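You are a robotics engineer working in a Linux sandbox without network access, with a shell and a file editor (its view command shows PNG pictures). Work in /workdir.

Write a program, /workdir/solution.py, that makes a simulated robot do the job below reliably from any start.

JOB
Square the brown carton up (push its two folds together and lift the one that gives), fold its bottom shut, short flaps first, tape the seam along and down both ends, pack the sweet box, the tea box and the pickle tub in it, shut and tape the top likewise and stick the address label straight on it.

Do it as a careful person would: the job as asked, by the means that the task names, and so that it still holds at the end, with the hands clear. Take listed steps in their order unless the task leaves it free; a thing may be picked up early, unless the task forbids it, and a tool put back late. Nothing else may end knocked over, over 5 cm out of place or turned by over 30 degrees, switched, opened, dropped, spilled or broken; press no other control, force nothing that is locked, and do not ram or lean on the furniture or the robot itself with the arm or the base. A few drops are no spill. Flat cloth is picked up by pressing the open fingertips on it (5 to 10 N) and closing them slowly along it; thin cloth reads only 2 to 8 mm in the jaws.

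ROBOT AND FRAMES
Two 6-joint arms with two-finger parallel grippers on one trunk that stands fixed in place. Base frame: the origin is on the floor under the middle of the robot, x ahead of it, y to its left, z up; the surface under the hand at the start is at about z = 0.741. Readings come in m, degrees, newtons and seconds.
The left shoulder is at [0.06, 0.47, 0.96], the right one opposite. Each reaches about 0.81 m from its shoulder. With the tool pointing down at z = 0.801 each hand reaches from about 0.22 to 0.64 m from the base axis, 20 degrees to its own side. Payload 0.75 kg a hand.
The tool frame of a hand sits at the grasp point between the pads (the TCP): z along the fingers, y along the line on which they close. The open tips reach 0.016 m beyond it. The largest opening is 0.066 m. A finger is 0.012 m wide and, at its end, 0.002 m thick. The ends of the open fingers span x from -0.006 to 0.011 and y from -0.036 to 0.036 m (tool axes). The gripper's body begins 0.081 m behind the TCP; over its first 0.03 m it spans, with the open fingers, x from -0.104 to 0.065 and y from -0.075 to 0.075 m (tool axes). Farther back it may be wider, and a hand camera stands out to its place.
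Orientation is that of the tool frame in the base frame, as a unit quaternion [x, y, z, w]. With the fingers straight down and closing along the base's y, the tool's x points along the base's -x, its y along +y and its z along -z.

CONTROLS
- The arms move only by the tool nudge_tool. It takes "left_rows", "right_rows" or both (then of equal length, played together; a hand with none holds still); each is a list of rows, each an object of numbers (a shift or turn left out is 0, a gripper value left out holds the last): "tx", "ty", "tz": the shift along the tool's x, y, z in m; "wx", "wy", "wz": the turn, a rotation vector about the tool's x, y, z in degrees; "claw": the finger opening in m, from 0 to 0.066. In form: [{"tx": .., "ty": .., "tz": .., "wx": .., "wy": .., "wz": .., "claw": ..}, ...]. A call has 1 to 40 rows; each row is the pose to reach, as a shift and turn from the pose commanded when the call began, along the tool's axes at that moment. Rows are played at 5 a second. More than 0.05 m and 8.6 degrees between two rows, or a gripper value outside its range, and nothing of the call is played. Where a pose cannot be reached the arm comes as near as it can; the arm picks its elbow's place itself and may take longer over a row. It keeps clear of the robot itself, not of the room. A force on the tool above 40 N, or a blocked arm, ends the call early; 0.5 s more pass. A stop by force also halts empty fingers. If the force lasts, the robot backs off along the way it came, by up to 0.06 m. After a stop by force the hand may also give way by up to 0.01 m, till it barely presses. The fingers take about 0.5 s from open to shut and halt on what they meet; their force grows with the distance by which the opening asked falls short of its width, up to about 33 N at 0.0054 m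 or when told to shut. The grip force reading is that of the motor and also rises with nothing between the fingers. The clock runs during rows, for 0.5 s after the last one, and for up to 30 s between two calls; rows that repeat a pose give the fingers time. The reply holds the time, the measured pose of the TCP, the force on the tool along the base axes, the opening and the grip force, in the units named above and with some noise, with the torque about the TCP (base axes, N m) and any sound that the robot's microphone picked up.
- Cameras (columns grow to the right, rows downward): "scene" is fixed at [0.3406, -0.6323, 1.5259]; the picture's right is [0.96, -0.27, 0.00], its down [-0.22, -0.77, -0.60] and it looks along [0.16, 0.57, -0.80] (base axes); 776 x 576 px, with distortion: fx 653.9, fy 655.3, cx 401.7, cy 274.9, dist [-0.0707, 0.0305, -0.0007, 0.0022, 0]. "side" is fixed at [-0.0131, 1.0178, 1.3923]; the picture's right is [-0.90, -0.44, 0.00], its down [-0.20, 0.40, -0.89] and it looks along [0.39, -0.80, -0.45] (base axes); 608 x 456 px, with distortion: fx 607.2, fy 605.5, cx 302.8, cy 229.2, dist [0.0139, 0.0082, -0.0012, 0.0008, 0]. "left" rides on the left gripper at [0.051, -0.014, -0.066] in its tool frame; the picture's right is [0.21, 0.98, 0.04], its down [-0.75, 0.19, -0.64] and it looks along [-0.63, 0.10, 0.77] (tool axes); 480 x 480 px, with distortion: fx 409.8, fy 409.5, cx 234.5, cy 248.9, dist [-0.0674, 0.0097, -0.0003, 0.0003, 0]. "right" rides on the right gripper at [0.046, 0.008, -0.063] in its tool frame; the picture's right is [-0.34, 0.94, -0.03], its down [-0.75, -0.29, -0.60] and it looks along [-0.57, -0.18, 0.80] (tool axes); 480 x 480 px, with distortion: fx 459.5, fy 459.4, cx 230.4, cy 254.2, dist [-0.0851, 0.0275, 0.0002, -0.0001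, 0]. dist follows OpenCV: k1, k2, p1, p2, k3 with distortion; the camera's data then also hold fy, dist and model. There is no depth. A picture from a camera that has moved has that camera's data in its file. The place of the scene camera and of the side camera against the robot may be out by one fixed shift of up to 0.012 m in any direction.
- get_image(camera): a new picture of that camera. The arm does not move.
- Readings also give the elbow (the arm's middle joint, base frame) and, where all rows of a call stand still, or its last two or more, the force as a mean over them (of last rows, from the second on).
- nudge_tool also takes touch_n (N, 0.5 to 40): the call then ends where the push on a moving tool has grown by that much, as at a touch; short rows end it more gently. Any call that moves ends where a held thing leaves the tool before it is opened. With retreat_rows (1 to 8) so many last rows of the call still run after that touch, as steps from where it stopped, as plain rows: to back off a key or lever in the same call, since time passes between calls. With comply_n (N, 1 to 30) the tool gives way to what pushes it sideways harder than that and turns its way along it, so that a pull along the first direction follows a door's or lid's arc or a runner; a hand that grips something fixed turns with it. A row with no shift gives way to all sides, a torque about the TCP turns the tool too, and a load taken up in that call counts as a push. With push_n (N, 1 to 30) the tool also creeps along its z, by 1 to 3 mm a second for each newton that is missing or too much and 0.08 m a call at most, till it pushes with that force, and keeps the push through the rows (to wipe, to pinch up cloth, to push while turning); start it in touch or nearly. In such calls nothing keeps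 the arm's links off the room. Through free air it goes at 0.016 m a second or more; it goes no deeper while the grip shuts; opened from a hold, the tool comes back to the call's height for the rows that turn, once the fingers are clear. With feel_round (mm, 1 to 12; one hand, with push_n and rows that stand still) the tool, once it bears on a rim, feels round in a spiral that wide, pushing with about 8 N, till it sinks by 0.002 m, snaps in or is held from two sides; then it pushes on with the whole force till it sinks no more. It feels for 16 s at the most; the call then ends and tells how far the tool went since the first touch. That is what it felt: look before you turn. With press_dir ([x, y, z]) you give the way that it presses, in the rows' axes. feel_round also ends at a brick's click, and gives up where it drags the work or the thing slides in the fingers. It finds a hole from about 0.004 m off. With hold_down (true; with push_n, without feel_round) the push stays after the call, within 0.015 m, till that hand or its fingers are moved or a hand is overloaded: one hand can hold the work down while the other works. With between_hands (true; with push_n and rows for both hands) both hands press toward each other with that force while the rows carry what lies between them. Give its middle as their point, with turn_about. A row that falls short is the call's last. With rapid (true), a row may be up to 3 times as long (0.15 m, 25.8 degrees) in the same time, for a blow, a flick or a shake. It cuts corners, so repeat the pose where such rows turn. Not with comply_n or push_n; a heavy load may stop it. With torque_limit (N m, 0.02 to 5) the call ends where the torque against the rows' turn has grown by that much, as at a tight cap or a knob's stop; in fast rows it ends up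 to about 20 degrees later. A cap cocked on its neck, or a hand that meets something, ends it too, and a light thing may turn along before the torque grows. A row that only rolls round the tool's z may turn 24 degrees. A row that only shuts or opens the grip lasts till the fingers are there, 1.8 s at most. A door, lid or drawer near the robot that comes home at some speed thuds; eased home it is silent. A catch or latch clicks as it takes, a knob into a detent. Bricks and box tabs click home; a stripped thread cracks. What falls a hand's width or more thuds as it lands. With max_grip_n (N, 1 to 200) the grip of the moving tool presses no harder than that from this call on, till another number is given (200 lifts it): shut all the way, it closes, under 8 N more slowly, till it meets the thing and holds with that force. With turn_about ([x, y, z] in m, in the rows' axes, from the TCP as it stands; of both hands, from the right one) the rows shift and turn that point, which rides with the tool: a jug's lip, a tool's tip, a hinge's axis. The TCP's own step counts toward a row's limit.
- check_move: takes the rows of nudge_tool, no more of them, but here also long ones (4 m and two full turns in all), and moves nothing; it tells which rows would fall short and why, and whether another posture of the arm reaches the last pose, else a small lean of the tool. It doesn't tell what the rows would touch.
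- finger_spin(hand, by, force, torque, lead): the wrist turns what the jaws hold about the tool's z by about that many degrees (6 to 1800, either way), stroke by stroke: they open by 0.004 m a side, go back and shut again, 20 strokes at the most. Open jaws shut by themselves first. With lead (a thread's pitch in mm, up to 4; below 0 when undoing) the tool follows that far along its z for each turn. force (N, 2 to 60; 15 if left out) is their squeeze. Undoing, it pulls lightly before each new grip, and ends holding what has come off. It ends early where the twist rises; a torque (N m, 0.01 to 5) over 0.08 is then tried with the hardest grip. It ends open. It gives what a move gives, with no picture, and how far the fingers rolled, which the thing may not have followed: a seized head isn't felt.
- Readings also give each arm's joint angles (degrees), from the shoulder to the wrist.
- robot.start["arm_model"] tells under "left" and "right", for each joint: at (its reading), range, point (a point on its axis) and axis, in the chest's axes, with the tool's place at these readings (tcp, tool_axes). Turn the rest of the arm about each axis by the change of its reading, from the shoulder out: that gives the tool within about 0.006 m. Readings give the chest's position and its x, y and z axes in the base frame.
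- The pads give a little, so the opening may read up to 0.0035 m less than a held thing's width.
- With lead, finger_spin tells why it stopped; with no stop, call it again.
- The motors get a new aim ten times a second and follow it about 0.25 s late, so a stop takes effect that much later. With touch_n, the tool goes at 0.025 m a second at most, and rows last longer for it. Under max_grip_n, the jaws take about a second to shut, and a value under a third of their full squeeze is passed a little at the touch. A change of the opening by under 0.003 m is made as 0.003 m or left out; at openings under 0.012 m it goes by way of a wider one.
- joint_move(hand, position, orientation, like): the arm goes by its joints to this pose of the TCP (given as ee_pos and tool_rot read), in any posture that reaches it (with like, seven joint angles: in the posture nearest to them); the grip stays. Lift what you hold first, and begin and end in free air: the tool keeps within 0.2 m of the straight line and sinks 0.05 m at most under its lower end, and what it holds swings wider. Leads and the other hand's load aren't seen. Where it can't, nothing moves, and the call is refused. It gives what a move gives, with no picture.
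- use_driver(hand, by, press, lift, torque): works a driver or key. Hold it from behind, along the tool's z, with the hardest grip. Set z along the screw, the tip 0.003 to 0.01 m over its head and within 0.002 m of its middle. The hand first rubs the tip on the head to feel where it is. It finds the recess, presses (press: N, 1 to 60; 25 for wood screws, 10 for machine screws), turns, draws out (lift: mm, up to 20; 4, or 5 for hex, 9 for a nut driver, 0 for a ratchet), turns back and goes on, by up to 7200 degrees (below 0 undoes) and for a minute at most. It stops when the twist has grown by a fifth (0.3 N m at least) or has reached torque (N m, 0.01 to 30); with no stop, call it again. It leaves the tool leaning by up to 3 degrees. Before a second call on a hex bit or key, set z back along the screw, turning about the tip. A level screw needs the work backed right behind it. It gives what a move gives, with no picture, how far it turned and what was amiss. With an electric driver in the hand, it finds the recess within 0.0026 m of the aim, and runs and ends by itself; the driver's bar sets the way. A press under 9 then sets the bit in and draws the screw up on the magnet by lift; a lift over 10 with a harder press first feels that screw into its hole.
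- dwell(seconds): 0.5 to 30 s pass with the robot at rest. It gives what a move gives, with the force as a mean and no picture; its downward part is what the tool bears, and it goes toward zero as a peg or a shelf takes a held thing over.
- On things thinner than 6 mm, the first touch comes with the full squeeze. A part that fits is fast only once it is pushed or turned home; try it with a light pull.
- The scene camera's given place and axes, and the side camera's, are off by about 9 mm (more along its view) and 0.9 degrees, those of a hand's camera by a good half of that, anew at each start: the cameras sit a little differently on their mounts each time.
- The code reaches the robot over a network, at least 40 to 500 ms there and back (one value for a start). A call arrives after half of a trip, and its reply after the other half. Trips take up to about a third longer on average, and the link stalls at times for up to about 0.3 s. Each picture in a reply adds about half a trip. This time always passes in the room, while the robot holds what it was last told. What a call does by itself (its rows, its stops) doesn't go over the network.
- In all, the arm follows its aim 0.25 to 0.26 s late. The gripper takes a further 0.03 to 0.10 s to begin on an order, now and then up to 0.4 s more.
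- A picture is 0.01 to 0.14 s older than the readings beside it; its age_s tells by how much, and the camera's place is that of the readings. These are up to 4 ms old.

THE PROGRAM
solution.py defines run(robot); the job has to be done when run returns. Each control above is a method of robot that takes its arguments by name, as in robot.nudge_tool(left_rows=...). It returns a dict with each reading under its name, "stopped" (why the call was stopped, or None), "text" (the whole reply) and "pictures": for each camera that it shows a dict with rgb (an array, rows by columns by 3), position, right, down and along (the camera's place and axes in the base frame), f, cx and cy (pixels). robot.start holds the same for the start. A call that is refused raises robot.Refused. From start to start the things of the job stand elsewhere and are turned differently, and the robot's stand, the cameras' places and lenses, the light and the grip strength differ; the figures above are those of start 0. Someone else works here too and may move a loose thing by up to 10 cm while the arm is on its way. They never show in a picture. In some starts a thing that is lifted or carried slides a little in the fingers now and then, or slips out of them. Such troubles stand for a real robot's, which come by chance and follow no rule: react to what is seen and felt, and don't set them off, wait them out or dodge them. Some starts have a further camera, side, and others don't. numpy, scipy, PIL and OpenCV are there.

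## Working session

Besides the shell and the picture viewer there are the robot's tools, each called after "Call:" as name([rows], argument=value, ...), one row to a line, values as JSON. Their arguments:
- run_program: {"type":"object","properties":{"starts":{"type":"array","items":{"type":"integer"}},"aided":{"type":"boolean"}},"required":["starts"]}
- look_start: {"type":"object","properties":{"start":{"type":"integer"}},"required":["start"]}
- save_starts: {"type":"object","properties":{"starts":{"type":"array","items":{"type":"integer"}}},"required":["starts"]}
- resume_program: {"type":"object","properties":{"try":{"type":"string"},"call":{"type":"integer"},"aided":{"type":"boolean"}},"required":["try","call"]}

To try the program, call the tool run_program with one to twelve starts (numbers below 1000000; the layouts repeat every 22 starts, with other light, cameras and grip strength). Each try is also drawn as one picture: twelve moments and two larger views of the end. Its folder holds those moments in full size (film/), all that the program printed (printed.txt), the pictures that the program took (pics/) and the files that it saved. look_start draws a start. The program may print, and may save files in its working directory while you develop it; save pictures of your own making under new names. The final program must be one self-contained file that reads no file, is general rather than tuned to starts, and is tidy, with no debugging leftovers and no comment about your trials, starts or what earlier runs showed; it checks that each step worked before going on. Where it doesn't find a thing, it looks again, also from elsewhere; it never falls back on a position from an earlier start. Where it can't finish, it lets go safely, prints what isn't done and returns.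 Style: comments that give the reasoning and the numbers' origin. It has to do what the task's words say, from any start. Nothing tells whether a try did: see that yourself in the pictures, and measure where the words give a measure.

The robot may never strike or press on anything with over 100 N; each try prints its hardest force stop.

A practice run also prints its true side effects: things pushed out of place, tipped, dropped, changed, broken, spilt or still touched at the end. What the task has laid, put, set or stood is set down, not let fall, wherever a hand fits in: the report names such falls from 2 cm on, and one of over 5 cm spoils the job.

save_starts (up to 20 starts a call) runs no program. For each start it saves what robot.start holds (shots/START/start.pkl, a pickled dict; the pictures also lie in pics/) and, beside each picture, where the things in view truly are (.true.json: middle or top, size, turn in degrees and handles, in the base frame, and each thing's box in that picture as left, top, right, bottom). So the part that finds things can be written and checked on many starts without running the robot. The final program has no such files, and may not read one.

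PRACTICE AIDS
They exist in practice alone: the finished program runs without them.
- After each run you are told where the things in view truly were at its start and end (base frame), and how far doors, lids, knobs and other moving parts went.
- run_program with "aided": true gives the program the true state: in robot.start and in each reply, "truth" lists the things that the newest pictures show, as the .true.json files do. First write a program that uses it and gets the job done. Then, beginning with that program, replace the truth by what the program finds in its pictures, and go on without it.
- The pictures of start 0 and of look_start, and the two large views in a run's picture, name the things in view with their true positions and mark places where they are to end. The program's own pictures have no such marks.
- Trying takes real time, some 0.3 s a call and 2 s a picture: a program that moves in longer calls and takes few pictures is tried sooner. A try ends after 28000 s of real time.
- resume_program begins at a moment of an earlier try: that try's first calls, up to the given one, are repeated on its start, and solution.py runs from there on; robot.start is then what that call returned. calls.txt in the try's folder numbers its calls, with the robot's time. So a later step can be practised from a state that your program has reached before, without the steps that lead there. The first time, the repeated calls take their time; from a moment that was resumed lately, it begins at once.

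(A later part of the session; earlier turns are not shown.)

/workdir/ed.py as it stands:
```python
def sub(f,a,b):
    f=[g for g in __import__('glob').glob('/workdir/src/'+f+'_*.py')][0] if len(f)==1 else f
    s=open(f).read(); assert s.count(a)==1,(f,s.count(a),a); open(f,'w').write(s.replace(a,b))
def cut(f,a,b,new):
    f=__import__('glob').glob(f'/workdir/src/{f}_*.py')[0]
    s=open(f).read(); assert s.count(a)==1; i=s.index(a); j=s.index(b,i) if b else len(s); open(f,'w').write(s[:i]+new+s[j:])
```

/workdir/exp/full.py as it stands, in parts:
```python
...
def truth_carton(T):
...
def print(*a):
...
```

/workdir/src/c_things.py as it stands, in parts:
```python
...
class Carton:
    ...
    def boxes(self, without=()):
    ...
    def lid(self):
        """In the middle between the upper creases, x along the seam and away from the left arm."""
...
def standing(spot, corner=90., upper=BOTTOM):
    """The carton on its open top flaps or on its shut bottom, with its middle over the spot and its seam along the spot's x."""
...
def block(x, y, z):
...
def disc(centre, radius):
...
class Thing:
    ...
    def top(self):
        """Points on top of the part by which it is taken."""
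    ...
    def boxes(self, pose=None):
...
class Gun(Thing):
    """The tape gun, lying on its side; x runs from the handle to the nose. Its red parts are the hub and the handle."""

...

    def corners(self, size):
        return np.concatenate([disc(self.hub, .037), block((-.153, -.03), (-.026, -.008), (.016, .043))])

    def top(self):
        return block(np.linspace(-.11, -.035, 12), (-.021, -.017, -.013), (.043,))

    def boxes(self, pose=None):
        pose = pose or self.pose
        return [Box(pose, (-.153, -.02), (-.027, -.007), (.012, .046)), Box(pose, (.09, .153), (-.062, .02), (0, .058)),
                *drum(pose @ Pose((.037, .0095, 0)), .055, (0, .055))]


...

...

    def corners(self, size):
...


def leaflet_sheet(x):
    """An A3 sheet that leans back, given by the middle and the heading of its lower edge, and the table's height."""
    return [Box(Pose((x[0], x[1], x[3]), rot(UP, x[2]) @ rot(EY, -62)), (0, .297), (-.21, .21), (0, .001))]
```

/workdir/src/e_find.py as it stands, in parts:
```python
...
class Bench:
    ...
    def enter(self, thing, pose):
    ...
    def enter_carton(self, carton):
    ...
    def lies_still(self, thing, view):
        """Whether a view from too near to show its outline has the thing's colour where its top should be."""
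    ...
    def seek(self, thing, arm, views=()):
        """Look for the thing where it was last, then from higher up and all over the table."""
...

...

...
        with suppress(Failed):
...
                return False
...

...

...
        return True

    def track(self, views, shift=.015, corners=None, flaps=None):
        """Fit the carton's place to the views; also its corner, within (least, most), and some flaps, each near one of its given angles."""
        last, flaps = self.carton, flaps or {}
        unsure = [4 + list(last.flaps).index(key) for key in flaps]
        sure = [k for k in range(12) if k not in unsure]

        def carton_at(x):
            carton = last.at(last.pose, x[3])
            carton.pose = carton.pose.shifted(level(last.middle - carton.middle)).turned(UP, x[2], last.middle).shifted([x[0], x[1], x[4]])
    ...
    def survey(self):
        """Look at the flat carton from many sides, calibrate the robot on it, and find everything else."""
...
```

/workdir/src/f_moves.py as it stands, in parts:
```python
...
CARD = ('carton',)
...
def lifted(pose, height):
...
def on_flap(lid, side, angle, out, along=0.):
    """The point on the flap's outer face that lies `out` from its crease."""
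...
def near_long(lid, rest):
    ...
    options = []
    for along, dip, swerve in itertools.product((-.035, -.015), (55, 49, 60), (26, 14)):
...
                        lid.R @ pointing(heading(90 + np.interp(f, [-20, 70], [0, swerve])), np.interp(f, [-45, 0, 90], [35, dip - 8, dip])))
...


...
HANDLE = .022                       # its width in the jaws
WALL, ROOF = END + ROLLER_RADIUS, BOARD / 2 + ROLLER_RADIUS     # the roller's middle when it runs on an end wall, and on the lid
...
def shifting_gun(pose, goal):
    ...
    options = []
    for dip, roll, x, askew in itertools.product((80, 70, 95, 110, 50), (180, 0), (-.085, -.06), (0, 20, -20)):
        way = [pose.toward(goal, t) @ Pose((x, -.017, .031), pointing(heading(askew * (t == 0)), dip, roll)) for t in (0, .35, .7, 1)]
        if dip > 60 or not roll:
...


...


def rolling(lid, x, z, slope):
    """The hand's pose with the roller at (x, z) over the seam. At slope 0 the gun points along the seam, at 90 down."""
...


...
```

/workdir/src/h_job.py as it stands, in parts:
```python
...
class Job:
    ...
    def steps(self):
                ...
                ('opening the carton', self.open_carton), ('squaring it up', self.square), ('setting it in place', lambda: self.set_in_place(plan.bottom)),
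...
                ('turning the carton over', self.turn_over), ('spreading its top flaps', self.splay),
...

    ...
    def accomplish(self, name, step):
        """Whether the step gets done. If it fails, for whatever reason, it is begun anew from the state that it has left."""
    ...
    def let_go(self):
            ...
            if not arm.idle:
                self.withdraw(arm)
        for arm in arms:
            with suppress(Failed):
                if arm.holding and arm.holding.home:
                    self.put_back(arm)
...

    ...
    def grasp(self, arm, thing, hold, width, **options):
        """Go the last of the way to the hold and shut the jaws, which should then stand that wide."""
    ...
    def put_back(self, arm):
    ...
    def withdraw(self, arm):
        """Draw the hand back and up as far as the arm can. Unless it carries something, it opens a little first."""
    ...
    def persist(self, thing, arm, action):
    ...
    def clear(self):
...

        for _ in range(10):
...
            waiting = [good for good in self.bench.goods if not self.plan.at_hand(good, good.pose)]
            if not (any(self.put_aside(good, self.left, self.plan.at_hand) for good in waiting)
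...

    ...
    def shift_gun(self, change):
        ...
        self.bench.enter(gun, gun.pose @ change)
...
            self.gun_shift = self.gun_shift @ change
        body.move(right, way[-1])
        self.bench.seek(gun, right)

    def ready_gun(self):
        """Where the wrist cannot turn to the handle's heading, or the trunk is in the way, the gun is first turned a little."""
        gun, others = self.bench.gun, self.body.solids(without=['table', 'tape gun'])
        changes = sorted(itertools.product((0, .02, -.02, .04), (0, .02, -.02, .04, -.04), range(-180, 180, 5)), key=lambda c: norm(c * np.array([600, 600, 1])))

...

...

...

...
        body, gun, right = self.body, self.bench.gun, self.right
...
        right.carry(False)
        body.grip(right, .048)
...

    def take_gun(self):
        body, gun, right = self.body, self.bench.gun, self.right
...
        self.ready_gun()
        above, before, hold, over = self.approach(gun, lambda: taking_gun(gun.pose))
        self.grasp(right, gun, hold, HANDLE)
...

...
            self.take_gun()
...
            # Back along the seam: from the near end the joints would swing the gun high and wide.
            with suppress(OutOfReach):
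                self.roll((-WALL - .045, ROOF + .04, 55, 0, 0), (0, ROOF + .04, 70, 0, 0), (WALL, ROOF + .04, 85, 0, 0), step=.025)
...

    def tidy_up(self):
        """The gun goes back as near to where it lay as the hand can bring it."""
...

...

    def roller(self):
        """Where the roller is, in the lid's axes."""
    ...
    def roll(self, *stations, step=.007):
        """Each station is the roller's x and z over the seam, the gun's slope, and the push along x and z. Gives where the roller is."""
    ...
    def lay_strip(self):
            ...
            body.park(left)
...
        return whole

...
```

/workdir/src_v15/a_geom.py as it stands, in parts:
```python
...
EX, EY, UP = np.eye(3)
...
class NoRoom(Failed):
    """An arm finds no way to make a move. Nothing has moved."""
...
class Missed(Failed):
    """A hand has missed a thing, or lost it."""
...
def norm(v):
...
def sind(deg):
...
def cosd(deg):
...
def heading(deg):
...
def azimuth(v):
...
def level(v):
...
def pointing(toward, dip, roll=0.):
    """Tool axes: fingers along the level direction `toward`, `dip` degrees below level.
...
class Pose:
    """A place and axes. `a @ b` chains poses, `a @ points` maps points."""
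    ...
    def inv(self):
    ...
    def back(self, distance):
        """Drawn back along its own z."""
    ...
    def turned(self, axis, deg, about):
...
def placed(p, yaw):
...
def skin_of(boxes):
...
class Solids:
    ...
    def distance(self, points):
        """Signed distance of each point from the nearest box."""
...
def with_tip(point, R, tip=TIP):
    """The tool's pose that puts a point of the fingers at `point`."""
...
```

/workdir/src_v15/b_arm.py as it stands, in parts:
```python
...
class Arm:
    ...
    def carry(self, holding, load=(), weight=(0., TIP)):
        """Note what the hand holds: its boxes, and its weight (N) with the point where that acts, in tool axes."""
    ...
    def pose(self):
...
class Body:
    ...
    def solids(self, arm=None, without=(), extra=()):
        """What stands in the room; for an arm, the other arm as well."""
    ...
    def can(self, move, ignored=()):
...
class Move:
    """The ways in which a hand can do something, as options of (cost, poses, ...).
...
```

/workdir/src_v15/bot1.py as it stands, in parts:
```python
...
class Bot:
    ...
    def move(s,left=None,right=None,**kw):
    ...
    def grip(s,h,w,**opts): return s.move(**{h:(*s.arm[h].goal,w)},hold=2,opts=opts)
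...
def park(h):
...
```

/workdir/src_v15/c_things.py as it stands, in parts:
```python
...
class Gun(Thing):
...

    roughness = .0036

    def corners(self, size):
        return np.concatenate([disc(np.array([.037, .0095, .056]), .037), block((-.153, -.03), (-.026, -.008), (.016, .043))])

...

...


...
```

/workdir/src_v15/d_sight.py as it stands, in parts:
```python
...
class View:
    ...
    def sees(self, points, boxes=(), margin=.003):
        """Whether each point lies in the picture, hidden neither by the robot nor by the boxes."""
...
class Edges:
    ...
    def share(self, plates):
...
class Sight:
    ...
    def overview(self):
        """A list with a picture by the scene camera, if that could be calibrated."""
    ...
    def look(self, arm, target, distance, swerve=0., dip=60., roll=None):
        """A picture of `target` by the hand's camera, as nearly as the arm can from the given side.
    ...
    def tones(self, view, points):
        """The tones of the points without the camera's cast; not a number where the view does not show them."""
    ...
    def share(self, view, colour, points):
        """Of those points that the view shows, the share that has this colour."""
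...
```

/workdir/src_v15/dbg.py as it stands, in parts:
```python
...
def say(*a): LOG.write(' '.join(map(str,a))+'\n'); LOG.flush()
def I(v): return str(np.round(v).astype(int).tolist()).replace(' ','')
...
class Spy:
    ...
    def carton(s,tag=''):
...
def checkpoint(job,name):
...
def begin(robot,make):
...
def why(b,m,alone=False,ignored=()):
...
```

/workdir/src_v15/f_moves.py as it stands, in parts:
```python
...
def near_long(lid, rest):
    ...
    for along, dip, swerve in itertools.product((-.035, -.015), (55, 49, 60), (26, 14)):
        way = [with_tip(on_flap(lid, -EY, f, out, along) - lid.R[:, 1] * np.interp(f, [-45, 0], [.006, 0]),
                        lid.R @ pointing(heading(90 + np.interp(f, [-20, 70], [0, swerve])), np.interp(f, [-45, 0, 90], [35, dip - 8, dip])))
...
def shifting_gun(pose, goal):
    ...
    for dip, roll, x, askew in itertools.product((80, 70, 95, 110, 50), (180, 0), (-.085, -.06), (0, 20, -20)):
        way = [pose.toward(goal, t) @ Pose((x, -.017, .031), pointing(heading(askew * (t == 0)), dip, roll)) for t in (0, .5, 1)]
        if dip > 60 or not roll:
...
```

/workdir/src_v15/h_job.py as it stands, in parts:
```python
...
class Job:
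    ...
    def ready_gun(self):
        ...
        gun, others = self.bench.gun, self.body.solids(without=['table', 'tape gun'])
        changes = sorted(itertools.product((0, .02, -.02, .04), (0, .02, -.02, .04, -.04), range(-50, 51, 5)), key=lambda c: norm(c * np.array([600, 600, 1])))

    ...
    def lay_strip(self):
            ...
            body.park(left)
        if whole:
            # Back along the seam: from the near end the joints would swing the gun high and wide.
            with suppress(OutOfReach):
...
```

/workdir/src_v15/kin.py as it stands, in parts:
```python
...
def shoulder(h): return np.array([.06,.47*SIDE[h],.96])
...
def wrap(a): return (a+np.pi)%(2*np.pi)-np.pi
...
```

```bash
cd /workdir && cat > /tmp/e3.py <<'E'
from ed import sub, cut
sub('f','''way = [with_tip(on_flap(lid, -EY, f, out, along) - lid.R[:, 1] * np.interp(f, [-45, 0], [.006, 0]),''',
 '''way = [with_tip(on_flap(lid, -EY, f, out, along) + lid.R @ [0, np.interp(f, [-45, 0], [-.006, 0]), np.interp(f, [60, 90], [0, .003])],''')
sub('c','''        return np.concatenate([disc(np.array([.037, .0095, .056]), .037), block(''','''        return np.concatenate([disc(self.hub, .037), block(''')
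sub('c','''    roughness = .0036
''','''    roughness, hub = .0036, np.array([.037, .0095, .056])
''')
sub('c','''def leaflet_sheet(x):''','''class Handle(Thing):
    """The tape gun's handle by itself. It looks the same whichever side the gun lies on."""

    period, roughness, size_doubt = 180., .005, .005

    def corners(self, size):
        return block((-.5, .5), (-.5, .5), (.37, 1)) * size


def leaflet_sheet(x):''')
sub('e','''    def track(self, views''','''    def review(self, arm):
        """Someone may have moved the goods. Those that the scene camera does not show in their places are looked for."""
        views = self.sight.overview()
        for good in self.goods:
            if not any(view.sees(good.pose @ good.top()).mean() > .5 and self.lies_still(good, view) for view in views):
                self.seek(good, arm)

    def gun_overturned(self, arm):
        """Find the gun after a fall. If it lies on its hub, it is entered by its handle as though it lay the right way up."""
        gun, sight = self.gun, self.sight
        with suppress(Failed):
            self.seek(gun, arm)
            if sight.share(sight.look(arm, gun.pose @ gun.hub, .3, dip=75), gun.colour, gun.pose @ disc(gun.hub, .025)) > .6:
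                return False
        handle = Handle(gun.name, gun.colour, (.12, .018, .043))
        handle.pose = gun.pose
        self.seek(handle, arm)
        view = sight.look(arm, handle.pose.p, .33, dip=75)

        def warmth(pose):
            """Beyond one end of the handle there is wood, beyond the other the gun's steel side."""
            return np.nan_to_num(sight.tones(view, pose @ disc(np.array([.005, -.017, .055]), .012))[:, 1:], nan=.2).sum()

        self.enter(gun, min((handle.pose @ placed((0, 0, 0), turn) @ Pose((.093, .017, 0)) for turn in (0, 180)), key=warmth))
        return True

    def track(self, views''')
sub('f','''pointing(heading(askew * (t == 0)), dip, roll)) for t in (0, .5, 1)]''','''pointing(heading(askew * (t == 0)), dip, roll)) for t in (0, .35, .7, 1)]''')
sub('f','''def rolling(lid''','''def righting_gun(pose, goal):
    """Lifted by the end of its handle, the overturned gun swings in the jaws and hangs. It is turned round and laid down over its nose."""
    options, butt, length = [], np.array([-.12, -.017, .03]), .275
    for dip, askew, spin, turn in itertools.product((85, 70, 100), (0, 20, -20), (180, -180), (0, 15, -15)):
        take = pose @ Pose(butt, pointing(heading(askew), dip, 180))
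        hang = pose @ Pose(UP * (length + .03), pointing(heading(askew), 90, 180))
        spin += wrap(azimuth(goal.R[:, 0]) + turn - azimuth(pose.R[:, 0]) - askew, 360)
        arc = [goal @ placed((0, 0, 0), turn) @ Pose(butt * [1, 1, cosd(a)] + [length * (1 - cosd(a)), 0, length * sind(a)], pointing(EX, 48))
               for a in range(90, -1, -10)]
        options.append((abs(dip - 85) * 2e-4 + abs(askew) * 5e-4 + abs(turn) * 3e-4,
                        [lifted(take, .06), take, *(hang.turned(UP, spin * t, hang.p) for t in np.linspace(0, 1, 5)), lifted(arc[0], .02), *arc, arc[-1].back(.06)]))
    return Move('right', .055, options, ['tape gun'], ['table'])


def rolling(lid''')
sub('h','''        self.withdraw(arm)
        self.bench.seek(thing, arm)
''','''        self.withdraw(arm)
        with suppress(Failed):
            self.bench.seek(thing, arm)
''')
sub('h','''        for _ in range(10):
            waiting =''','''        for _ in range(10):
            self.bench.review(self.left)
            waiting =''')
sub('h',"('shutting the bottom', self.shut), ('taping the bottom', self.tape),","('shutting the bottom', self.shut), ('taping the bottom', self.tape), ('seeing that there is still room', self.clear),")
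sub('h','''        self.gun_shift = self.gun_shift @ change
''','''        if not gun.home:
            self.gun_shift = self.gun_shift @ change
''')
sub('h','range(-50, 51, 5)), key','range(-180, 180, 5)), key')
sub('h','''    def take_gun(self):
        body, gun, right = self.body, self.bench.gun, self.right
        self.ready_gun()
''','''    def right_gun(self):
        body, gun, right = self.body, self.bench.gun, self.right
        (_, take, *way, away), = body.begin(righting_gun(gun.pose, gun.home[0]))
        self.grasp(right, gun, take, HANDLE)
        body.move(right, way, step=.015)
        right.carry(False)
        body.grip(right, .048)
        self.bench.enter(gun, gun.home[0])
        body.move(right, away)

    def take_gun(self):
        body, gun, right = self.body, self.bench.gun, self.right
        # It has a home only if it was taken and has not been put back: it has fallen.
        if gun.home and self.bench.gun_overturned(right):
            self.right_gun()
            if self.bench.gun_overturned(right):
                raise Missed('the tape gun still lies on its wrong side')
        self.ready_gun()
''')
sub('h','''    def tidy_up(self):''','''    def return_gun(self):
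        if not self.right.holding:
            self.take_gun()
        elif self.roller()[0] < -WALL - .03:
            # Back along the seam: from the near end the joints would swing the gun high and wide.
            with suppress(OutOfReach):
                self.roll((-WALL - .045, ROOF + .04, 55, 0, 0), (0, ROOF + .04, 70, 0, 0), (WALL, ROOF + .04, 85, 0, 0), step=.025)
        self.put_back(self.right)

    def tidy_up(self):''')
cut('h','''        if whole:
            # Back along''','''        return whole''','''        self.persist(self.bench.gun, right, self.return_gun)
''')
E
./py /tmp/e3.py; cat > exp/flip.py <<'E'
def main(job):
    bench,body,right,gun=job.bench,job.body,job.right,job.bench.gun
    if not hasattr(job,'k'):
        bench.survey(); t=truth_carton(SPY.T); job.G=t.pose@job.bench.carton.pose.inv(); job.ready_gun()
    job.take_gun(); home=gun.home; job.put_back(right)
    r=np.random.default_rng(int(gun.pose.p[0]*1e5))
    gun.home=(home[0]@placed((0,r.uniform(-.02,.02),0),r.uniform(-25,25)),home[1]); say('-- overturning')
    job.right_gun(); gun.home=home; checkpoint(job,'s2'); say('-- recovering',SPY.n)
    job.accomplish('returning',lambda:job.persist(gun,right,job.return_gun))
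    bench.seek(gun,right); body.park(right); say('-- done')
E
cat mk.sh; sed -n '/^def run/,$p' src/dbg.py; rm -f resume.pkl; sh mk.sh flip; cat > an/rg.py <<'E'
from dev import *
from an.bench import bench
for k in range(22):
    b,B=bench(k); g=B.gun; s=''
    for turn in range(-180,180,30):
        p=g.pose@placed((0,0,0),turn); s+='#' if b.can(righting_gun(p,g.pose),CARD) else '.'
    print(k,s,end=' | ')
E
time ./py an/rg.py
```

```text
if [ $1 = full ]; then X=; else X=exp/$1.py; fi
cat src/[a-z]_*.py src/dbg.py exp/full.py $X > solution.py
[ -n "$4" ] && echo "PRE='''$4'''" >> solution.py
if [ -n "$2" ]; then D=$(ls -d runs/$2 2>/dev/null || ls -d runs/$2*); if [ -f $D/ck/$3.pkl ]; then cp $D/ck/$3.pkl resume.pkl; else cp $D/ck_$3.pkl resume.pkl && grep "CK $3 " $D/log.txt; fi; fi
python3 -m py_compile solution.py
def run(robot):
    global JOB
    t0=time.time(); JOB=job=begin(robot,MAKE)
    try: main(job)
    except Exception:
        import traceback,sys; e=sys.exc_info(); tb=traceback.extract_tb(e[2]); say('EXC',SPY.n,repr(e[1]),'>'.join(x.name for x in tb[2:]),'|',[x.line[:150] for x in tb if x.name in Job.__dict__][-1:],'' if isinstance(e[1],Failed) else tb[-1].line)
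    finally:
        pickle.dump(SPY.log,open('log.pkl','wb')); say('real',round(time.time()-t0))
MAKE=Body
def true_carton(b,look=True):
    if look: b.robot.get_image(camera='scene')
    T={n[13:]:t for n,t in SPY.now.items() if n.startswith('brown carton')}; N=('front','right','back','left')
    c=Carton(Pose(),SPY.wall()); A=[];B=[]
    for k,n in enumerate(N):
        t=T.get(n+' wall' if k else '')
        if t: A.append(c.wall(k).p); B.append(t['centre'])
        for e,en in((-1,'bottom'),(1,'top')):
            t=T.get(f'{n} {en} flap'); c.flaps[k,e]=SPY.T.get(f'brown carton {n} {en} flap',{'now':0})['now']
            if t: A.append(c.flap_box(k,e).pose.p); B.append(t['centre'])
    A,B=np.array(A),np.array(B); R=Rotation.align_vectors(B-B.mean(0),A-A.mean(0))[0].as_matrix()
    c.pose=Pose(B.mean(0)-R@A.mean(0),R); err=abs(c.pose@A-B).max()
    if err>.002: say('model err',err)
    b.things['carton']=c.boxes(); b.c=c
    return c
class Unp(pickle.Unpickler):
    def find_class(s,m,n): return globals()[n] if m in('<run_path>','__main__','builtins') and n in globals() else super().find_class(m,n)
def unp(f): return Unp(open(f,'rb')).load()
_begin=Body.begin
def begin_why(self,m,*a,**k):
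    try: return _begin(self,m,*a,**k)
    except NoRoom as e:
        import sys
        if not QUIET and sys._getframe(1).f_code.co_name!='look': say('WHY',e); why(self,m,k.get('alone'))
        raise
QUIET=False
def why(b,m,alone=False,ignored=()):
    out=[]; arm=getattr(b,m.hand); load=skin_of(m.load); far=Solids([Box(Pose(),(9,10),(9,10),(9,10))])
    S={n:Solids(v) for n,v in {**b.things,'trunk':TRUNK,**({} if alone else {'other':b.other(arm).boxes()})}.items() if n not in (*m.ignores,*ignored)}
    for j,o in enumerate(m.options):
        poses=between(o[1],.04,12.)
        for f in(0,1):
            path=arm.follow(poses,f)
            if path is None:
                n=next(n for n in range(len(poses)) if arm.follow(poses[max(n-1,0):n+1],f) is None); q=arm.solve(poses[n],f)
                out.append((-1+n/len(poses)*.5,f'opt{j} f{f} reach {n}/{len(poses)} p={I(poses[n].p*1e3)} q={None if q is None else I(np.degrees(q))}'))
            else:
                g,n,name=min((arm.clearance(q,m.opening,s,far if name in m.touches else s,load),n,name) for n,q in enumerate(path) for name,s in S.items())
                out.append((g,f'opt{j} f{f} gap {g:.3f} to {name} at {n}/{len(poses)} p={I(poses[n].p*1e3)}'))
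    for _,t in sorted(out)[::-1][:1]: say('WHY',arm.hand,t)
Body.begin=begin_why
def row(tag,*arms):
    c=SPY.T['brown carton']; g=lambda n:(lambda v:'?' if v is None else round(v))(SPY.now.get('brown carton '+n,{}).get('now'))
    say(f"{tag} #{SPY.n} "+' '.join(f"{a.hand[0]} e{I((a.pose.p-a.aim.p)*1e3)} F{I(a.force)}" for a in arms)+f" C{I(np.array(c['centre'])*1e3)} y{c.get('yaw'):.0f} t{c.get('tilt')} w{SPY.wall()} {[g(n+f' {ROWEND} flap') for n in('left','right','front','back')]}".replace("'","").replace(', ',','))
ROWEND='bottom'
_note=Body.note
JOB=None
def note_ck(self,reply):
    ok=_note(self,reply)
    if JOB is not None and 'mock' not in os.getcwd():
        os.makedirs('ck',exist_ok=True); r=self.robot; self.robot=None; pickle.dump((SPY.n,SPY.T,JOB),open(f'ck/{SPY.n}.pkl','wb')); self.robot=r
    return ok
Body.note=note_ck
Arm.grasp=0.; Job.gun_shift=Pose()
Job.gun_way=None; Thing.middle=np.array([-.02,0,.04])
0 ############ | 1 ############ | 2 ............ | 3 ............ | 4 ............ | 5 ############ | 6 ..########## | 7 ############ | 8 ............ | 9 ............ | 10 ............ | 11 ............ | 12 ############ | 13 ############ | 14 ############ | 15 ############ | 16 ............ | 17 ############ | 18 ############ | 19 ##########.. | 20 ############ | 21 ............ | 
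real	0m27.600s
user	0m27.640s
sys	0m0.080s
```

```bash
cd /workdir && cat > an/rg2.py <<'E'
from dev import *
from an.bench import bench
for k in (2,3,4,8,9,10,11,16,21):
    b,B=bench(k); g=B.gun; b.things.pop('carton'); print(k,I(g.pose.p*1e3),round(azimuth(g.pose.R[:,0])),end=' '); why(b,righting_gun(g.pose,g.pose),True)
E
./py an/rg2.py
```

```text
2 [582,-557,741] 46 WHY right opt8 f0 reach 10/52 p=[582,-557,1046] q=[-9,43,25,0,111,-75]
3 [422,-436,741] 18 WHY right opt52 f0 gap -0.008 to trunk at 50/52 p=[314,-527,793]
4 [598,-529,741] 48 WHY right opt8 f0 reach 10/52 p=[598,-529,1046] q=None
8 [296,-709,741] -58 WHY right opt8 f0 gap -0.022 to trunk at 49/52 p=[245,-599,771]
9 [614,-536,741] -41 WHY right opt8 f0 reach 10/52 p=[614,-536,1046] q=None
10 [681,-444,741] 75 WHY right opt35 f1 reach 5/52 p=[672,-519,874] q=[-8,63,22,-169,-89,117]
11 [311,-605,741] -43 WHY right opt8 f0 gap -0.037 to trunk at 51/52 p=[212,-478,816]
16 [645,-498,741] -3 WHY right opt8 f0 reach 9/52 p=[630,-499,1012] q=None
21 [347,-479,741] 13 WHY right opt52 f0 gap -0.022 to trunk at 49/52 p=[249,-550,771]
```

```bash
cd /workdir && cat > /tmp/e4.py <<'E'
from ed import sub, cut
cut('f','def righting_gun(','def rolling(lid','''def righting_gun(pose, goal):
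    """Lifted by the end of its handle, the overturned gun swings in the jaws and hangs. It is turned round and laid down over its nose."""
    options, butt, length = [], np.array([-.12, -.017, .03]), .275
    arc = [goal @ Pose(butt * [1, 1, cosd(a)] + [length * (1 - cosd(a)), 0, length * sind(a)], pointing(EX, 70 - a / 4)) for a in range(90, -1, -10)]
    for dip, askew, spin in itertools.product((85, 70, 100, 115), (0, 20, -20), (180, -180)):
        take = pose @ Pose(butt, pointing(heading(askew), dip, 180))
        hang = Pose(goal @ [-.04, 0, length + .03], pose.R @ pointing(heading(askew), 90, 180))
        spin += wrap(azimuth(goal.R[:, 0]) - azimuth(pose.R[:, 0]) - askew, 360)
        options.append((abs(dip - 85) * 2e-4 + abs(askew) * 5e-4,
                        [lifted(take, .06), take, *(hang.turned(UP, spin * t, hang.p) for t in np.linspace(0, 1, 5)), lifted(arc[0], .02), *arc, lifted(arc[-1], .05)]))
    return Move('right', .055, options, ['tape gun'], ['table'])


''')
cut('h','    def right_gun(self):','    def take_gun(self):','''    def right_gun(self):
        """The gun is laid down at a free spot near its own, with its handle toward the shoulder."""
        body, gun, right = self.body, self.bench.gun, self.right
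        others, foot = body.solids(without=['table', gun.name]), level(shoulder('right')) + self.bench.height * UP
        spots = [placed(foot + reach * heading(yaw), yaw) for reach in (.36, .4, .44) for yaw in range(-40, 31, 10)]
        for spot in sorted(spots, key=lambda spot: norm(spot.p - gun.home[0].p)):
            if others.distance(skin_of(gun.boxes(spot))).min() > .02 and body.can(righting_gun(gun.pose, spot)):
                break
        else:
            raise NoRoom('there is no room to turn the tape gun over')
        (_, take, *way, away), = body.begin(righting_gun(gun.pose, spot))
        self.grasp(right, gun, take, HANDLE)
        right.carry(False)
        body.move(right, way, step=.015)
        body.grip(right, .048)
        self.bench.enter(gun, spot)
        body.move(right, away)

''')
E
./py /tmp/e4.py; cat > an/rg.py <<'E'
from dev import *
from an.bench import bench
for k in range(22):
    b,B=bench(k); g=B.gun; s=''; B.enter_carton(standing(placed((.4,-.08,.741),-25)))
    others, foot = b.solids(without=['table', g.name]), level(shoulder('right')) + B.height * UP
    spots = [placed(foot + reach * heading(yaw), yaw) for reach in (.36, .4, .44) for yaw in range(-40, 31, 10)]
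    spots=[x for x in sorted(spots, key=lambda spot: norm(spot.p - g.pose.p)) if others.distance(skin_of(g.boxes(x))).min() > .02]
    for turn in range(-180,180,60):
        p=g.pose@placed((0,0,0),turn); s+=next((str(i) for i,x in enumerate(spots[:6]) if b.can(righting_gun(p,x))),'.')
    print(k,len(spots),s,end=' | ')
E
time ./py an/rg.py; sh mk.sh flip
```

```text
0 21 ...... | 1 19 ...... | 2 21 ...... | 3 18 ...... | 4 21 ...... | 5 21 ...... | 6 21 ...... | 7 13 ...... | 8 4 ...... | 9 21 ...... | 10 21 ...... | 11 8 ...... | 12 21 ...... | 13 21 ...... | 14 21 ...... | 15 18 ...... | 16 21 ...... | 17 21 ...... | 18 19 ...... | 19 21 ...... | 20 11 ...... | 21 14 ...... | 
real	0m58.979s
user	0m59.002s
sys	0m0.084s
```

```bash
cd /workdir && cat > an/rg2.py <<'E'
from dev import *
from an.bench import bench
b,B=bench(0); g=B.gun; b.things.pop('carton'); foot=level(shoulder('right')) + B.height * UP
for r in (.36,.4,.44,.48,.52): print(r,end=' '); why(b,righting_gun(g.pose,placed(foot+r*heading(-10),-10)),True)
E
./py an/rg2.py
```

```text
0.36 WHY right opt9 f0 reach 29/56 p=[375,-526,1046] q=[-10,-7,101,0,86,180]
0.4 WHY right opt9 f0 reach 30/57 p=[415,-533,1046] q=[-10,0,93,0,87,180]
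0.44 WHY right opt9 f0 reach 30/57 p=[454,-539,1046] q=[-10,8,83,0,89,180]
0.48 WHY right opt9 f0 reach 30/57 p=[493,-546,1046] q=[-10,16,71,0,93,180]
0.52 WHY right opt9 f0 reach 31/58 p=[533,-553,1046] q=[-10,25,57,0,98,180]
```

```bash
cd /workdir && cat > /tmp/e5.py <<'E'
from ed import sub, cut
for f in ('h','an/rg.py'):
    sub(f,"[placed(foot + reach * heading(yaw), yaw) for reach in (.36, .4, .44) for yaw in range(-40, 31, 10)]","[placed(foot + reach * heading(yaw), yaw + turn) for reach in (.36, .4, .44) for yaw in range(-40, 31, 10) for turn in (25, -25)]")
sub('h','with its handle toward the shoulder.','with its handle about toward the shoulder.')
E
./py /tmp/e5.py; time ./py an/rg.py; sh mk.sh flip
```

```text
0 43 000000 | 1 42 000000 | 2 43 000000 | 3 39 000000 | 4 43 000000 | 5 43 000000 | 6 43 000000 | 7 30 000000 | 8 10 000000 | 9 43 000000 | 10 43 .000.. | 11 19 000000 | 12 43 000000 | 13 43 000000 | 14 43 000000 | 15 38 222222 | 16 43 .0000. | 17 43 000000 | 18 40 000000 | 19 43 000000 | 20 24 000000 | 21 31 333333 | 
real	0m10.161s
user	0m10.291s
sys	0m0.052s
```

Call:
run_program(starts=[86,23], aided=true)

```text
start 86: the program ran to its end; ended at 185 s after 125 calls; force stops 0; side effects: none; picture: runs/082_start86/film.png
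truly, at the start (base frame, m): brown carton middle [0.361, -0.283, 0.733], turned -121.0 degrees; sweet box middle [0.32, -0.027, 0.748], turned 55.0 degrees; brown carton inside top [0.323, -0.26, 0.809], turned -121.0 degrees; tea box middle [0.398, -0.07, 0.75], turned -12.0 degrees; pickle tub middle [0.434, 0.127, 0.751], turned -97.0 degrees; address label middle [0.55, -0.024, 0.806], turned -84.0 degrees; brown carton left wall middle [0.376, -0.257, 0.739], turned to 2.0 degrees (shut 90.0, open 0.0); brown carton left top flap middle [0.449, -0.301, 0.739], turned to 0.0 degrees (shut 90.0, open 0.0); brown carton front top flap middle [0.437, -0.329, 0.733], turned to 0.0 degrees (shut 90.0, open 0.0); brown carton back wall middle [0.283, -0.411, 0.742], turned to 178.0 degrees (shut 90.0, open 0.0); brown carton back top flap middle [0.359, -0.457, 0.742], turned to 0.0 degrees (shut 90.0, open 0.0); brown carton left bottom flap middle [0.304, -0.213, 0.739], turned to 0.0 degrees (shut 90.0, open 0.0); brown carton front bottom flap middle [0.285, -0.237, 0.733], turned to 0.0 degrees (shut 90.0, open 0.0); brown carton back bottom flap middle [0.207, -0.365, 0.742], turned to 0.0 degrees (shut 90.0, open 0.0); roti cloth middle [0.509, 0.331, 0.749], its own corners [[0.521, 0.373, 0.731], [0.536, 0.305, 0.731], [0.435, 0.273, 0.733], [0.477, 0.383, 0.762]], 17% lying open; red tape gun middle [0.37, -0.64, 0.76], turned 4.0 degrees
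truly, at the end (base frame, m): brown carton middle [0.361, -0.283, 0.733], turned -121.0 degrees; sweet box middle [0.32, -0.027, 0.748], turned 55.0 degrees; brown carton inside top [0.323, -0.26, 0.809], turned -121.0 degrees; tea box middle [0.398, -0.07, 0.75], turned -12.0 degrees; pickle tub middle [0.434, 0.127, 0.751], turned -97.0 degrees; address label middle [0.55, -0.024, 0.806], turned -84.0 degrees; roti cloth middle [0.509, 0.331, 0.749], its own corners [[0.521, 0.373, 0.731], [0.536, 0.305, 0.731], [0.435, 0.273, 0.733], [0.477, 0.383, 0.762]], 17% lying open; brown carton back wall middle [0.283, -0.411, 0.742], turned to 178.0 degrees (shut 90.0, open 0.0); brown carton back top flap middle [0.359, -0.457, 0.742], turned to 0.0 degrees (shut 90.0, open 0.0); brown carton back bottom flap middle [0.207, -0.365, 0.742], turned to 0.0 degrees (shut 90.0, open 0.0); red tape gun middle [0.372, -0.632, 0.76], turned 6.0 degrees
truly, parts that move: brown carton left wall turns from 90 (shut) to 0 (open) degrees: 2 at the start, 2 to 2 on the way, 2 at the end; brown carton left top flap turns from 90 (shut) to 0 (open) degrees: 0 at the start, 0 to 0 on the way, 0 at the end; brown carton front top flap turns from 90 (shut) to 0 (open) degrees: 0 at the start, 0 to 0 on the way, 0 at the end; brown carton back wall turns from 90 (shut) to 0 (open) degrees: 178 at the start, 178 to 178 on the way, 178 at the end; brown carton back top flap turns from 90 (shut) to 0 (open) degrees: 0 at the start, 0 to 0 on the way, 0 at the end; brown carton left bottom flap turns from 90 (shut) to 0 (open) degrees: 0 at the start, 0 to 0 on the way, 0 at the end; brown carton front bottom flap turns from 90 (shut) to 0 (open) degrees: 0 at the start, 0 to 0 on the way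, 0 at the end; brown carton back bottom flap turns from 90 (shut) to 0 (open) degrees: 0 at the start, 0 to 0 on the way, 0 at the end

start 23: the program ran to its end; ended at 270 s after 175 calls; force stops 0; side effects: none; picture: runs/082_start23/film.png
truly, at the start (base frame, m): brown carton middle [0.397, -0.095, 0.746], turned -72.0 degrees; sweet box middle [0.304, 0.261, 0.762], turned -81.0 degrees; brown carton inside top [0.354, -0.108, 0.823], turned -72.0 degrees; tea box middle [0.324, 0.076, 0.764], turned 108.0 degrees; pickle tub middle [0.422, 0.242, 0.765], turned -98.0 degrees; address label middle [0.512, 0.143, 0.82], turned -92.0 degrees; brown carton left bottom flap middle [0.307, -0.092, 0.753], turned to 0.0 degrees (shut 90.0, open 0.0); brown carton left wall middle [0.388, -0.066, 0.753], turned to 2.0 degrees (shut 90.0, open 0.0); brown carton front bottom flap middle [0.312, -0.122, 0.746], turned to 0.0 degrees (shut 90.0, open 0.0); brown carton left top flap middle [0.469, -0.04, 0.753], turned to 0.0 degrees (shut 90.0, open 0.0); brown carton front top flap middle [0.482, -0.068, 0.746], turned to 0.0 degrees (shut 90.0, open 0.0); brown carton back bottom flap middle [0.357, -0.265, 0.756], turned to 0.0 degrees (shut 90.0, open 0.0); brown carton back wall middle [0.442, -0.238, 0.756], turned to 178.0 degrees (shut 90.0, open 0.0); brown carton right bottom flap middle [0.37, -0.292, 0.749], turned to -0.0 degrees (shut 90.0, open 0.0); brown carton right wall middle [0.451, -0.267, 0.749], turned to 2.0 degrees (shut 90.0, open 0.0); brown carton back top flap middle [0.527, -0.211, 0.756], turned to 0.0 degrees (shut 90.0, open 0.0)
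truly, at the end (base frame, m): sweet box middle [0.304, 0.261, 0.762], turned -81.0 degrees; brown carton inside top [0.354, -0.108, 0.823], turned -72.0 degrees; tea box middle [0.324, 0.076, 0.764], turned 108.0 degrees; pickle tub middle [0.422, 0.242, 0.765], turned -98.0 degrees; address label middle [0.512, 0.143, 0.82], turned -92.0 degrees; roti cloth middle [0.35, 0.481, 0.763], its own corners [[0.352, 0.525, 0.745], [0.383, 0.463, 0.745], [0.294, 0.407, 0.747], [0.306, 0.524, 0.775]], 17% lying open; brown carton right bottom flap middle [0.37, -0.292, 0.749], turned to -0.0 degrees (shut 90.0, open 0.0); brown carton back bottom flap middle [0.357, -0.265, 0.756], turned to 0.0 degrees (shut 90.0, open 0.0)
truly, parts that move: brown carton left bottom flap turns from 90 (shut) to 0 (open) degrees: 0 at the start, 0 to 0 on the way, 0 at the end; brown carton left wall turns from 90 (shut) to 0 (open) degrees: 2 at the start, 2 to 2 on the way, 2 at the end; brown carton front bottom flap turns from 90 (shut) to 0 (open) degrees: 0 at the start, 0 to 0 on the way, 0 at the end; brown carton left top flap turns from 90 (shut) to 0 (open) degrees: 0 at the start, 0 to 0 on the way, 0 at the end; brown carton front top flap turns from 90 (shut) to 0 (open) degrees: 0 at the start, 0 to 0 on the way, 0 at the end; brown carton back bottom flap turns from 90 (shut) to 0 (open) degrees: 0 at the start, 0 to 0 on the way, 0 at the end; brown carton back wall turns from 90 (shut) to 0 (open) degrees: 178 at the start, 178 to 178 on the way, 178 at the end; brown carton right bottom flap turns from 90 (shut) to 0 (open) degrees: -0 at the start, -0 to -0 on the way, -0 at the end
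```

```bash
cd /workdir && for s in 86 23; do grep -v "^[0-9]" runs/082_start$s/log.txt | cut -c1-200 | head -24; done; ./py an/calls.py 082_start86/ 80 100 gun | sed 's/C\[.*\] gun/gun/' | cut -c1-150
```

```text
confirm #65 tape gun True ERR [0,10] 4
share 68 red 0.68 33 36 
-- overturning
TEXT 87 ['stopped in row 6 (right hand): the held thing left the tool; the commanded pose is now the measured one']
== CK s2 #93 t=147.7
-- recovering 93
share 101 red 1.0 30 30 
confirm #105 tape gun True ERR [-4,9] 4
share 108 red 0.74 33 36 
-- done
real 165
share 87 red 0.76 36 36 
-- overturning
== CK s2 #110 t=175.0
-- recovering 110
spot #115 tape gun True ERR [1,-7] -18
share 118 red 0.39 30 30 False
spot #122 tape gun True ERR [-98,-3] -1
share 144 red 1.0 30 30 
share 151 red 0.62 36 36 
REFUSED joint_move it found no way there; nothing moved
REFUSED joint_move it found no way there; nothing moved
REFUSED joint_move it found no way there; nothing moved
-- done
real 273
80 n r4 [303,-652,838] F[1,-3,-3] w55 gun[372,-631,760] y6 t0  
81 j r0 [283,-621,828] F[-1,1,-3] w55 gun[372,-631,760] y6 t0  
82 j r0 [252,-660,802] F[-4,3,1] w55 gun[372,-631,760] y6 t0  
83 n r2 [253,-661,803] F[-3,3,0] w55 gun[372,-631,760] y6 t0  
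84 n r6 [255,-661,744] F[1,-1,2] w55 gun[372,-631,760] y6 t0  
85 n r2 [254,-660,743] F[2,-1,2] w55 gun[372,-631,760] y6 t0  
86 n r4 [254,-660,743] F[1,-1,2] w22 gun[372,-632,760] y7 t0  
87 n r40 [273,-655,822] F[0,1,0] w0 gun[374,-636,760] y11 t0  stopped in row 6 (right hand): the held thing left the tool; the comma
88 n r1 [273,-656,824] F[-1,0,-4] w0 gun[374,-636,760] y11 t0  
89 n r40 [335,-646,1018] F[-3,2,-2] w0 gun[374,-636,760] y11 t0  
90 n r40 [313,-662,900] F[1,0,2] w0 gun[374,-636,760] y11 t0  
91 n r15 [257,-656,745] F[-2,1,3] w0 gun[374,-637,760] y14 t0  
92 n r4 [258,-655,744] F[-2,2,2] w48 gun[375,-644,760] y21 t0  
93 n r3 [259,-655,795] F[0,1,-4] w48 gun[375,-644,760] y21 t0  
94 n r4 [259,-656,796] F[-1,1,-4] w66 gun[375,-644,760] y21 t0  
95 j r0 [248,-574,979] F[1,1,-3] w66 gun[375,-644,760] y21 t0  
96 d gun[375,-644,760] y21 t0  
97 g right gun[375,-644,760] y21 t0  
98 g scene gun[375,-644,760] y21 t0  
99 j r0 [356,-583,985] F[-4,3,-2] w66 gun[375,-644,760] y21 t0  
100 d gun[375,-644,760] y21 t0  
```

```bash
cd /workdir && cat > /tmp/e6.py <<'E'
from ed import sub, cut
sub('h','''        right.carry(False)
        body.move(right, way, step=.015)
''','''        body.move(right, way, step=.015)
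        right.carry(False)
''')
sub('e','disc(gun.hub, .025)) > .6:','disc(gun.hub, .025)) > .75:')
sub('exp/flip.py','job.right_gun();','job.persist(gun,right,job.right_gun);')
E
./py /tmp/e6.py; sh mk.sh flip; ./py an/calls.py 082_start23/ 104 170 gun | grep -v " d \| g " | sed 's/C\[.*\] gun/gun/' | cut -c1-90
```

```text
104 n r2 [403,-502,759] F[2,0,1] w55 gun[521,-529,774] y-20 t0  
105 n r4 [403,-502,759] F[1,1,2] w22 gun[520,-530,774] y-19 t0  
106 n r40 [458,-555,1031] F[-2,1,-5] w22 gun[416,-601,923] y-147 t69  
107 n r40 [448,-576,924] F[4,-1,0] w22 gun[535,-573,851] y15 t144  
108 n r16 [390,-593,766] F[-8,2,17] w22 gun[505,-584,772] y14 t176  
109 n r4 [389,-592,762] F[-2,1,4] w48 gun[505,-582,772] y14 t174  
110 n r3 [390,-592,811] F[-1,0,-4] w48 gun[505,-581,772] y14 t174  
111 n r4 [392,-591,812] F[0,-1,-3] w66 gun[505,-581,772] y14 t175  
112 j r0 [361,-528,998] F[4,-1,1] w66 gun[504,-582,772] y14 t176  
116 j r0 [502,-566,1002] F[-4,1,-1] w66 gun[503,-580,772] y14 t175  
119 j r0 [422,-560,992] F[4,-2,0] w66 gun[503,-580,772] y14 t176  
123 j r0 [360,-562,976] F[4,-2,0] w66 gun[502,-579,772] y14 t176  
126 n r4 [359,-562,975] F[3,-2,0] w55 gun[502,-577,772] y14 t175  
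127 j r0 [382,-587,820] F[-5,2,1] w55 gun[501,-577,772] y13 t175  
128 n r2 [383,-587,819] F[-4,1,1] w55 gun[501,-578,772] y13 t176  
129 n r6 [383,-585,760] F[0,0,3] w55 gun[501,-576,772] y13 t175  
130 n r2 [382,-585,758] F[-3,1,1] w55 gun[501,-577,772] y13 t176  
131 n r4 [383,-585,759] F[-1,1,2] w22 gun[501,-576,772] y14 t176  
132 n r40 [457,-553,1030] F[-4,0,-5] w22 gun[409,-590,922] y-121 t113  
133 n r40 [482,-571,962] F[1,-1,4] w22 gun[546,-539,874] y13 t49  
134 n r20 [390,-595,765] F[-5,0,8] w22 gun[496,-553,775] y14 t1  
135 n r4 [388,-592,761] F[-3,1,2] w48 gun[497,-555,774] y14 t0  
136 n r3 [390,-592,811] F[0,0,-5] w48 gun[497,-555,774] y14 t0  
137 n r4 [390,-592,812] F[0,-1,-3] w66 gun[497,-555,774] y14 t0  
138 j r0 [360,-528,998] F[3,-1,1] w66 gun[497,-555,774] y14 t0  
142 j r0 [489,-523,1002] F[-4,2,-2] w66 gun[497,-555,774] y14 t0  
145 n r4 [490,-524,1002] F[-5,1,-1] w40 gun[497,-555,774] y14 t0  
146 j r0 [437,-585,856] F[1,0,2] w40 gun[497,-555,774] y14 t0  
149 n r6 [459,-579,786] F[-2,2,2] w40 gun[497,-555,774] y14 t0  
152 n r2 [462,-579,786] F[-3,1,3] w40 gun[497,-555,774] y14 t0  
153 n r5 [489,-573,758] F[-3,0,3] w40 gun[497,-554,774] y14 t0  
154 n r2 [491,-573,758] F[-2,-1,3] w40 gun[498,-554,774] y14 t0  
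155 n r4 [491,-572,758] F[-2,-1,2] w22 gun[499,-555,774] y14 t0  
156 n r6 [468,-576,816] F[5,-2,-9] w22 gun[477,-559,830] y14 t2  
157 j r0 [488,-654,906] F[-1,-1,-8] w22 gun[502,-641,919] y-4 t9  
158 j r0 [470,-622,857] F[0,-1,-2] w22 gun[487,-612,867] y-10 t12  
159 j r0 [459,-600,829] F[0,-1,-3] w22 gun[477,-593,838] y-17 t15  
160 j r0 [463,-574,820] F[2,0,0] w22 gun[482,-568,830] y-21 t11  
161 j r0 [477,-528,819] F[0,-1,0] w22 gun[495,-522,834] y-19 t2  
162 n r5 [497,-536,771] F[-3,1,0] w22 gun[515,-531,786] y-19 t2  
163 n r2 [500,-537,771] F[-5,0,0] w22 gun[518,-532,786] y-19 t2  
164 n r4 [502,-538,760] F[-3,1,1] w22 gun[520,-533,776] y-19 t1  
165 n r4 [501,-537,756] F[-3,1,2] w42 gun[521,-534,774] y-19 t0  
166 n r6 [450,-521,854] F[4,0,-2] w42 gun[521,-534,774] y-19 t0  
167 n r4 [450,-519,854] F[4,0,-2] w66 gun[521,-534,774] y-19 t0  
168 j r0 [391,-505,996] F[0,-1,-3] w66 gun[521,-534,774] y-19 t0  
```

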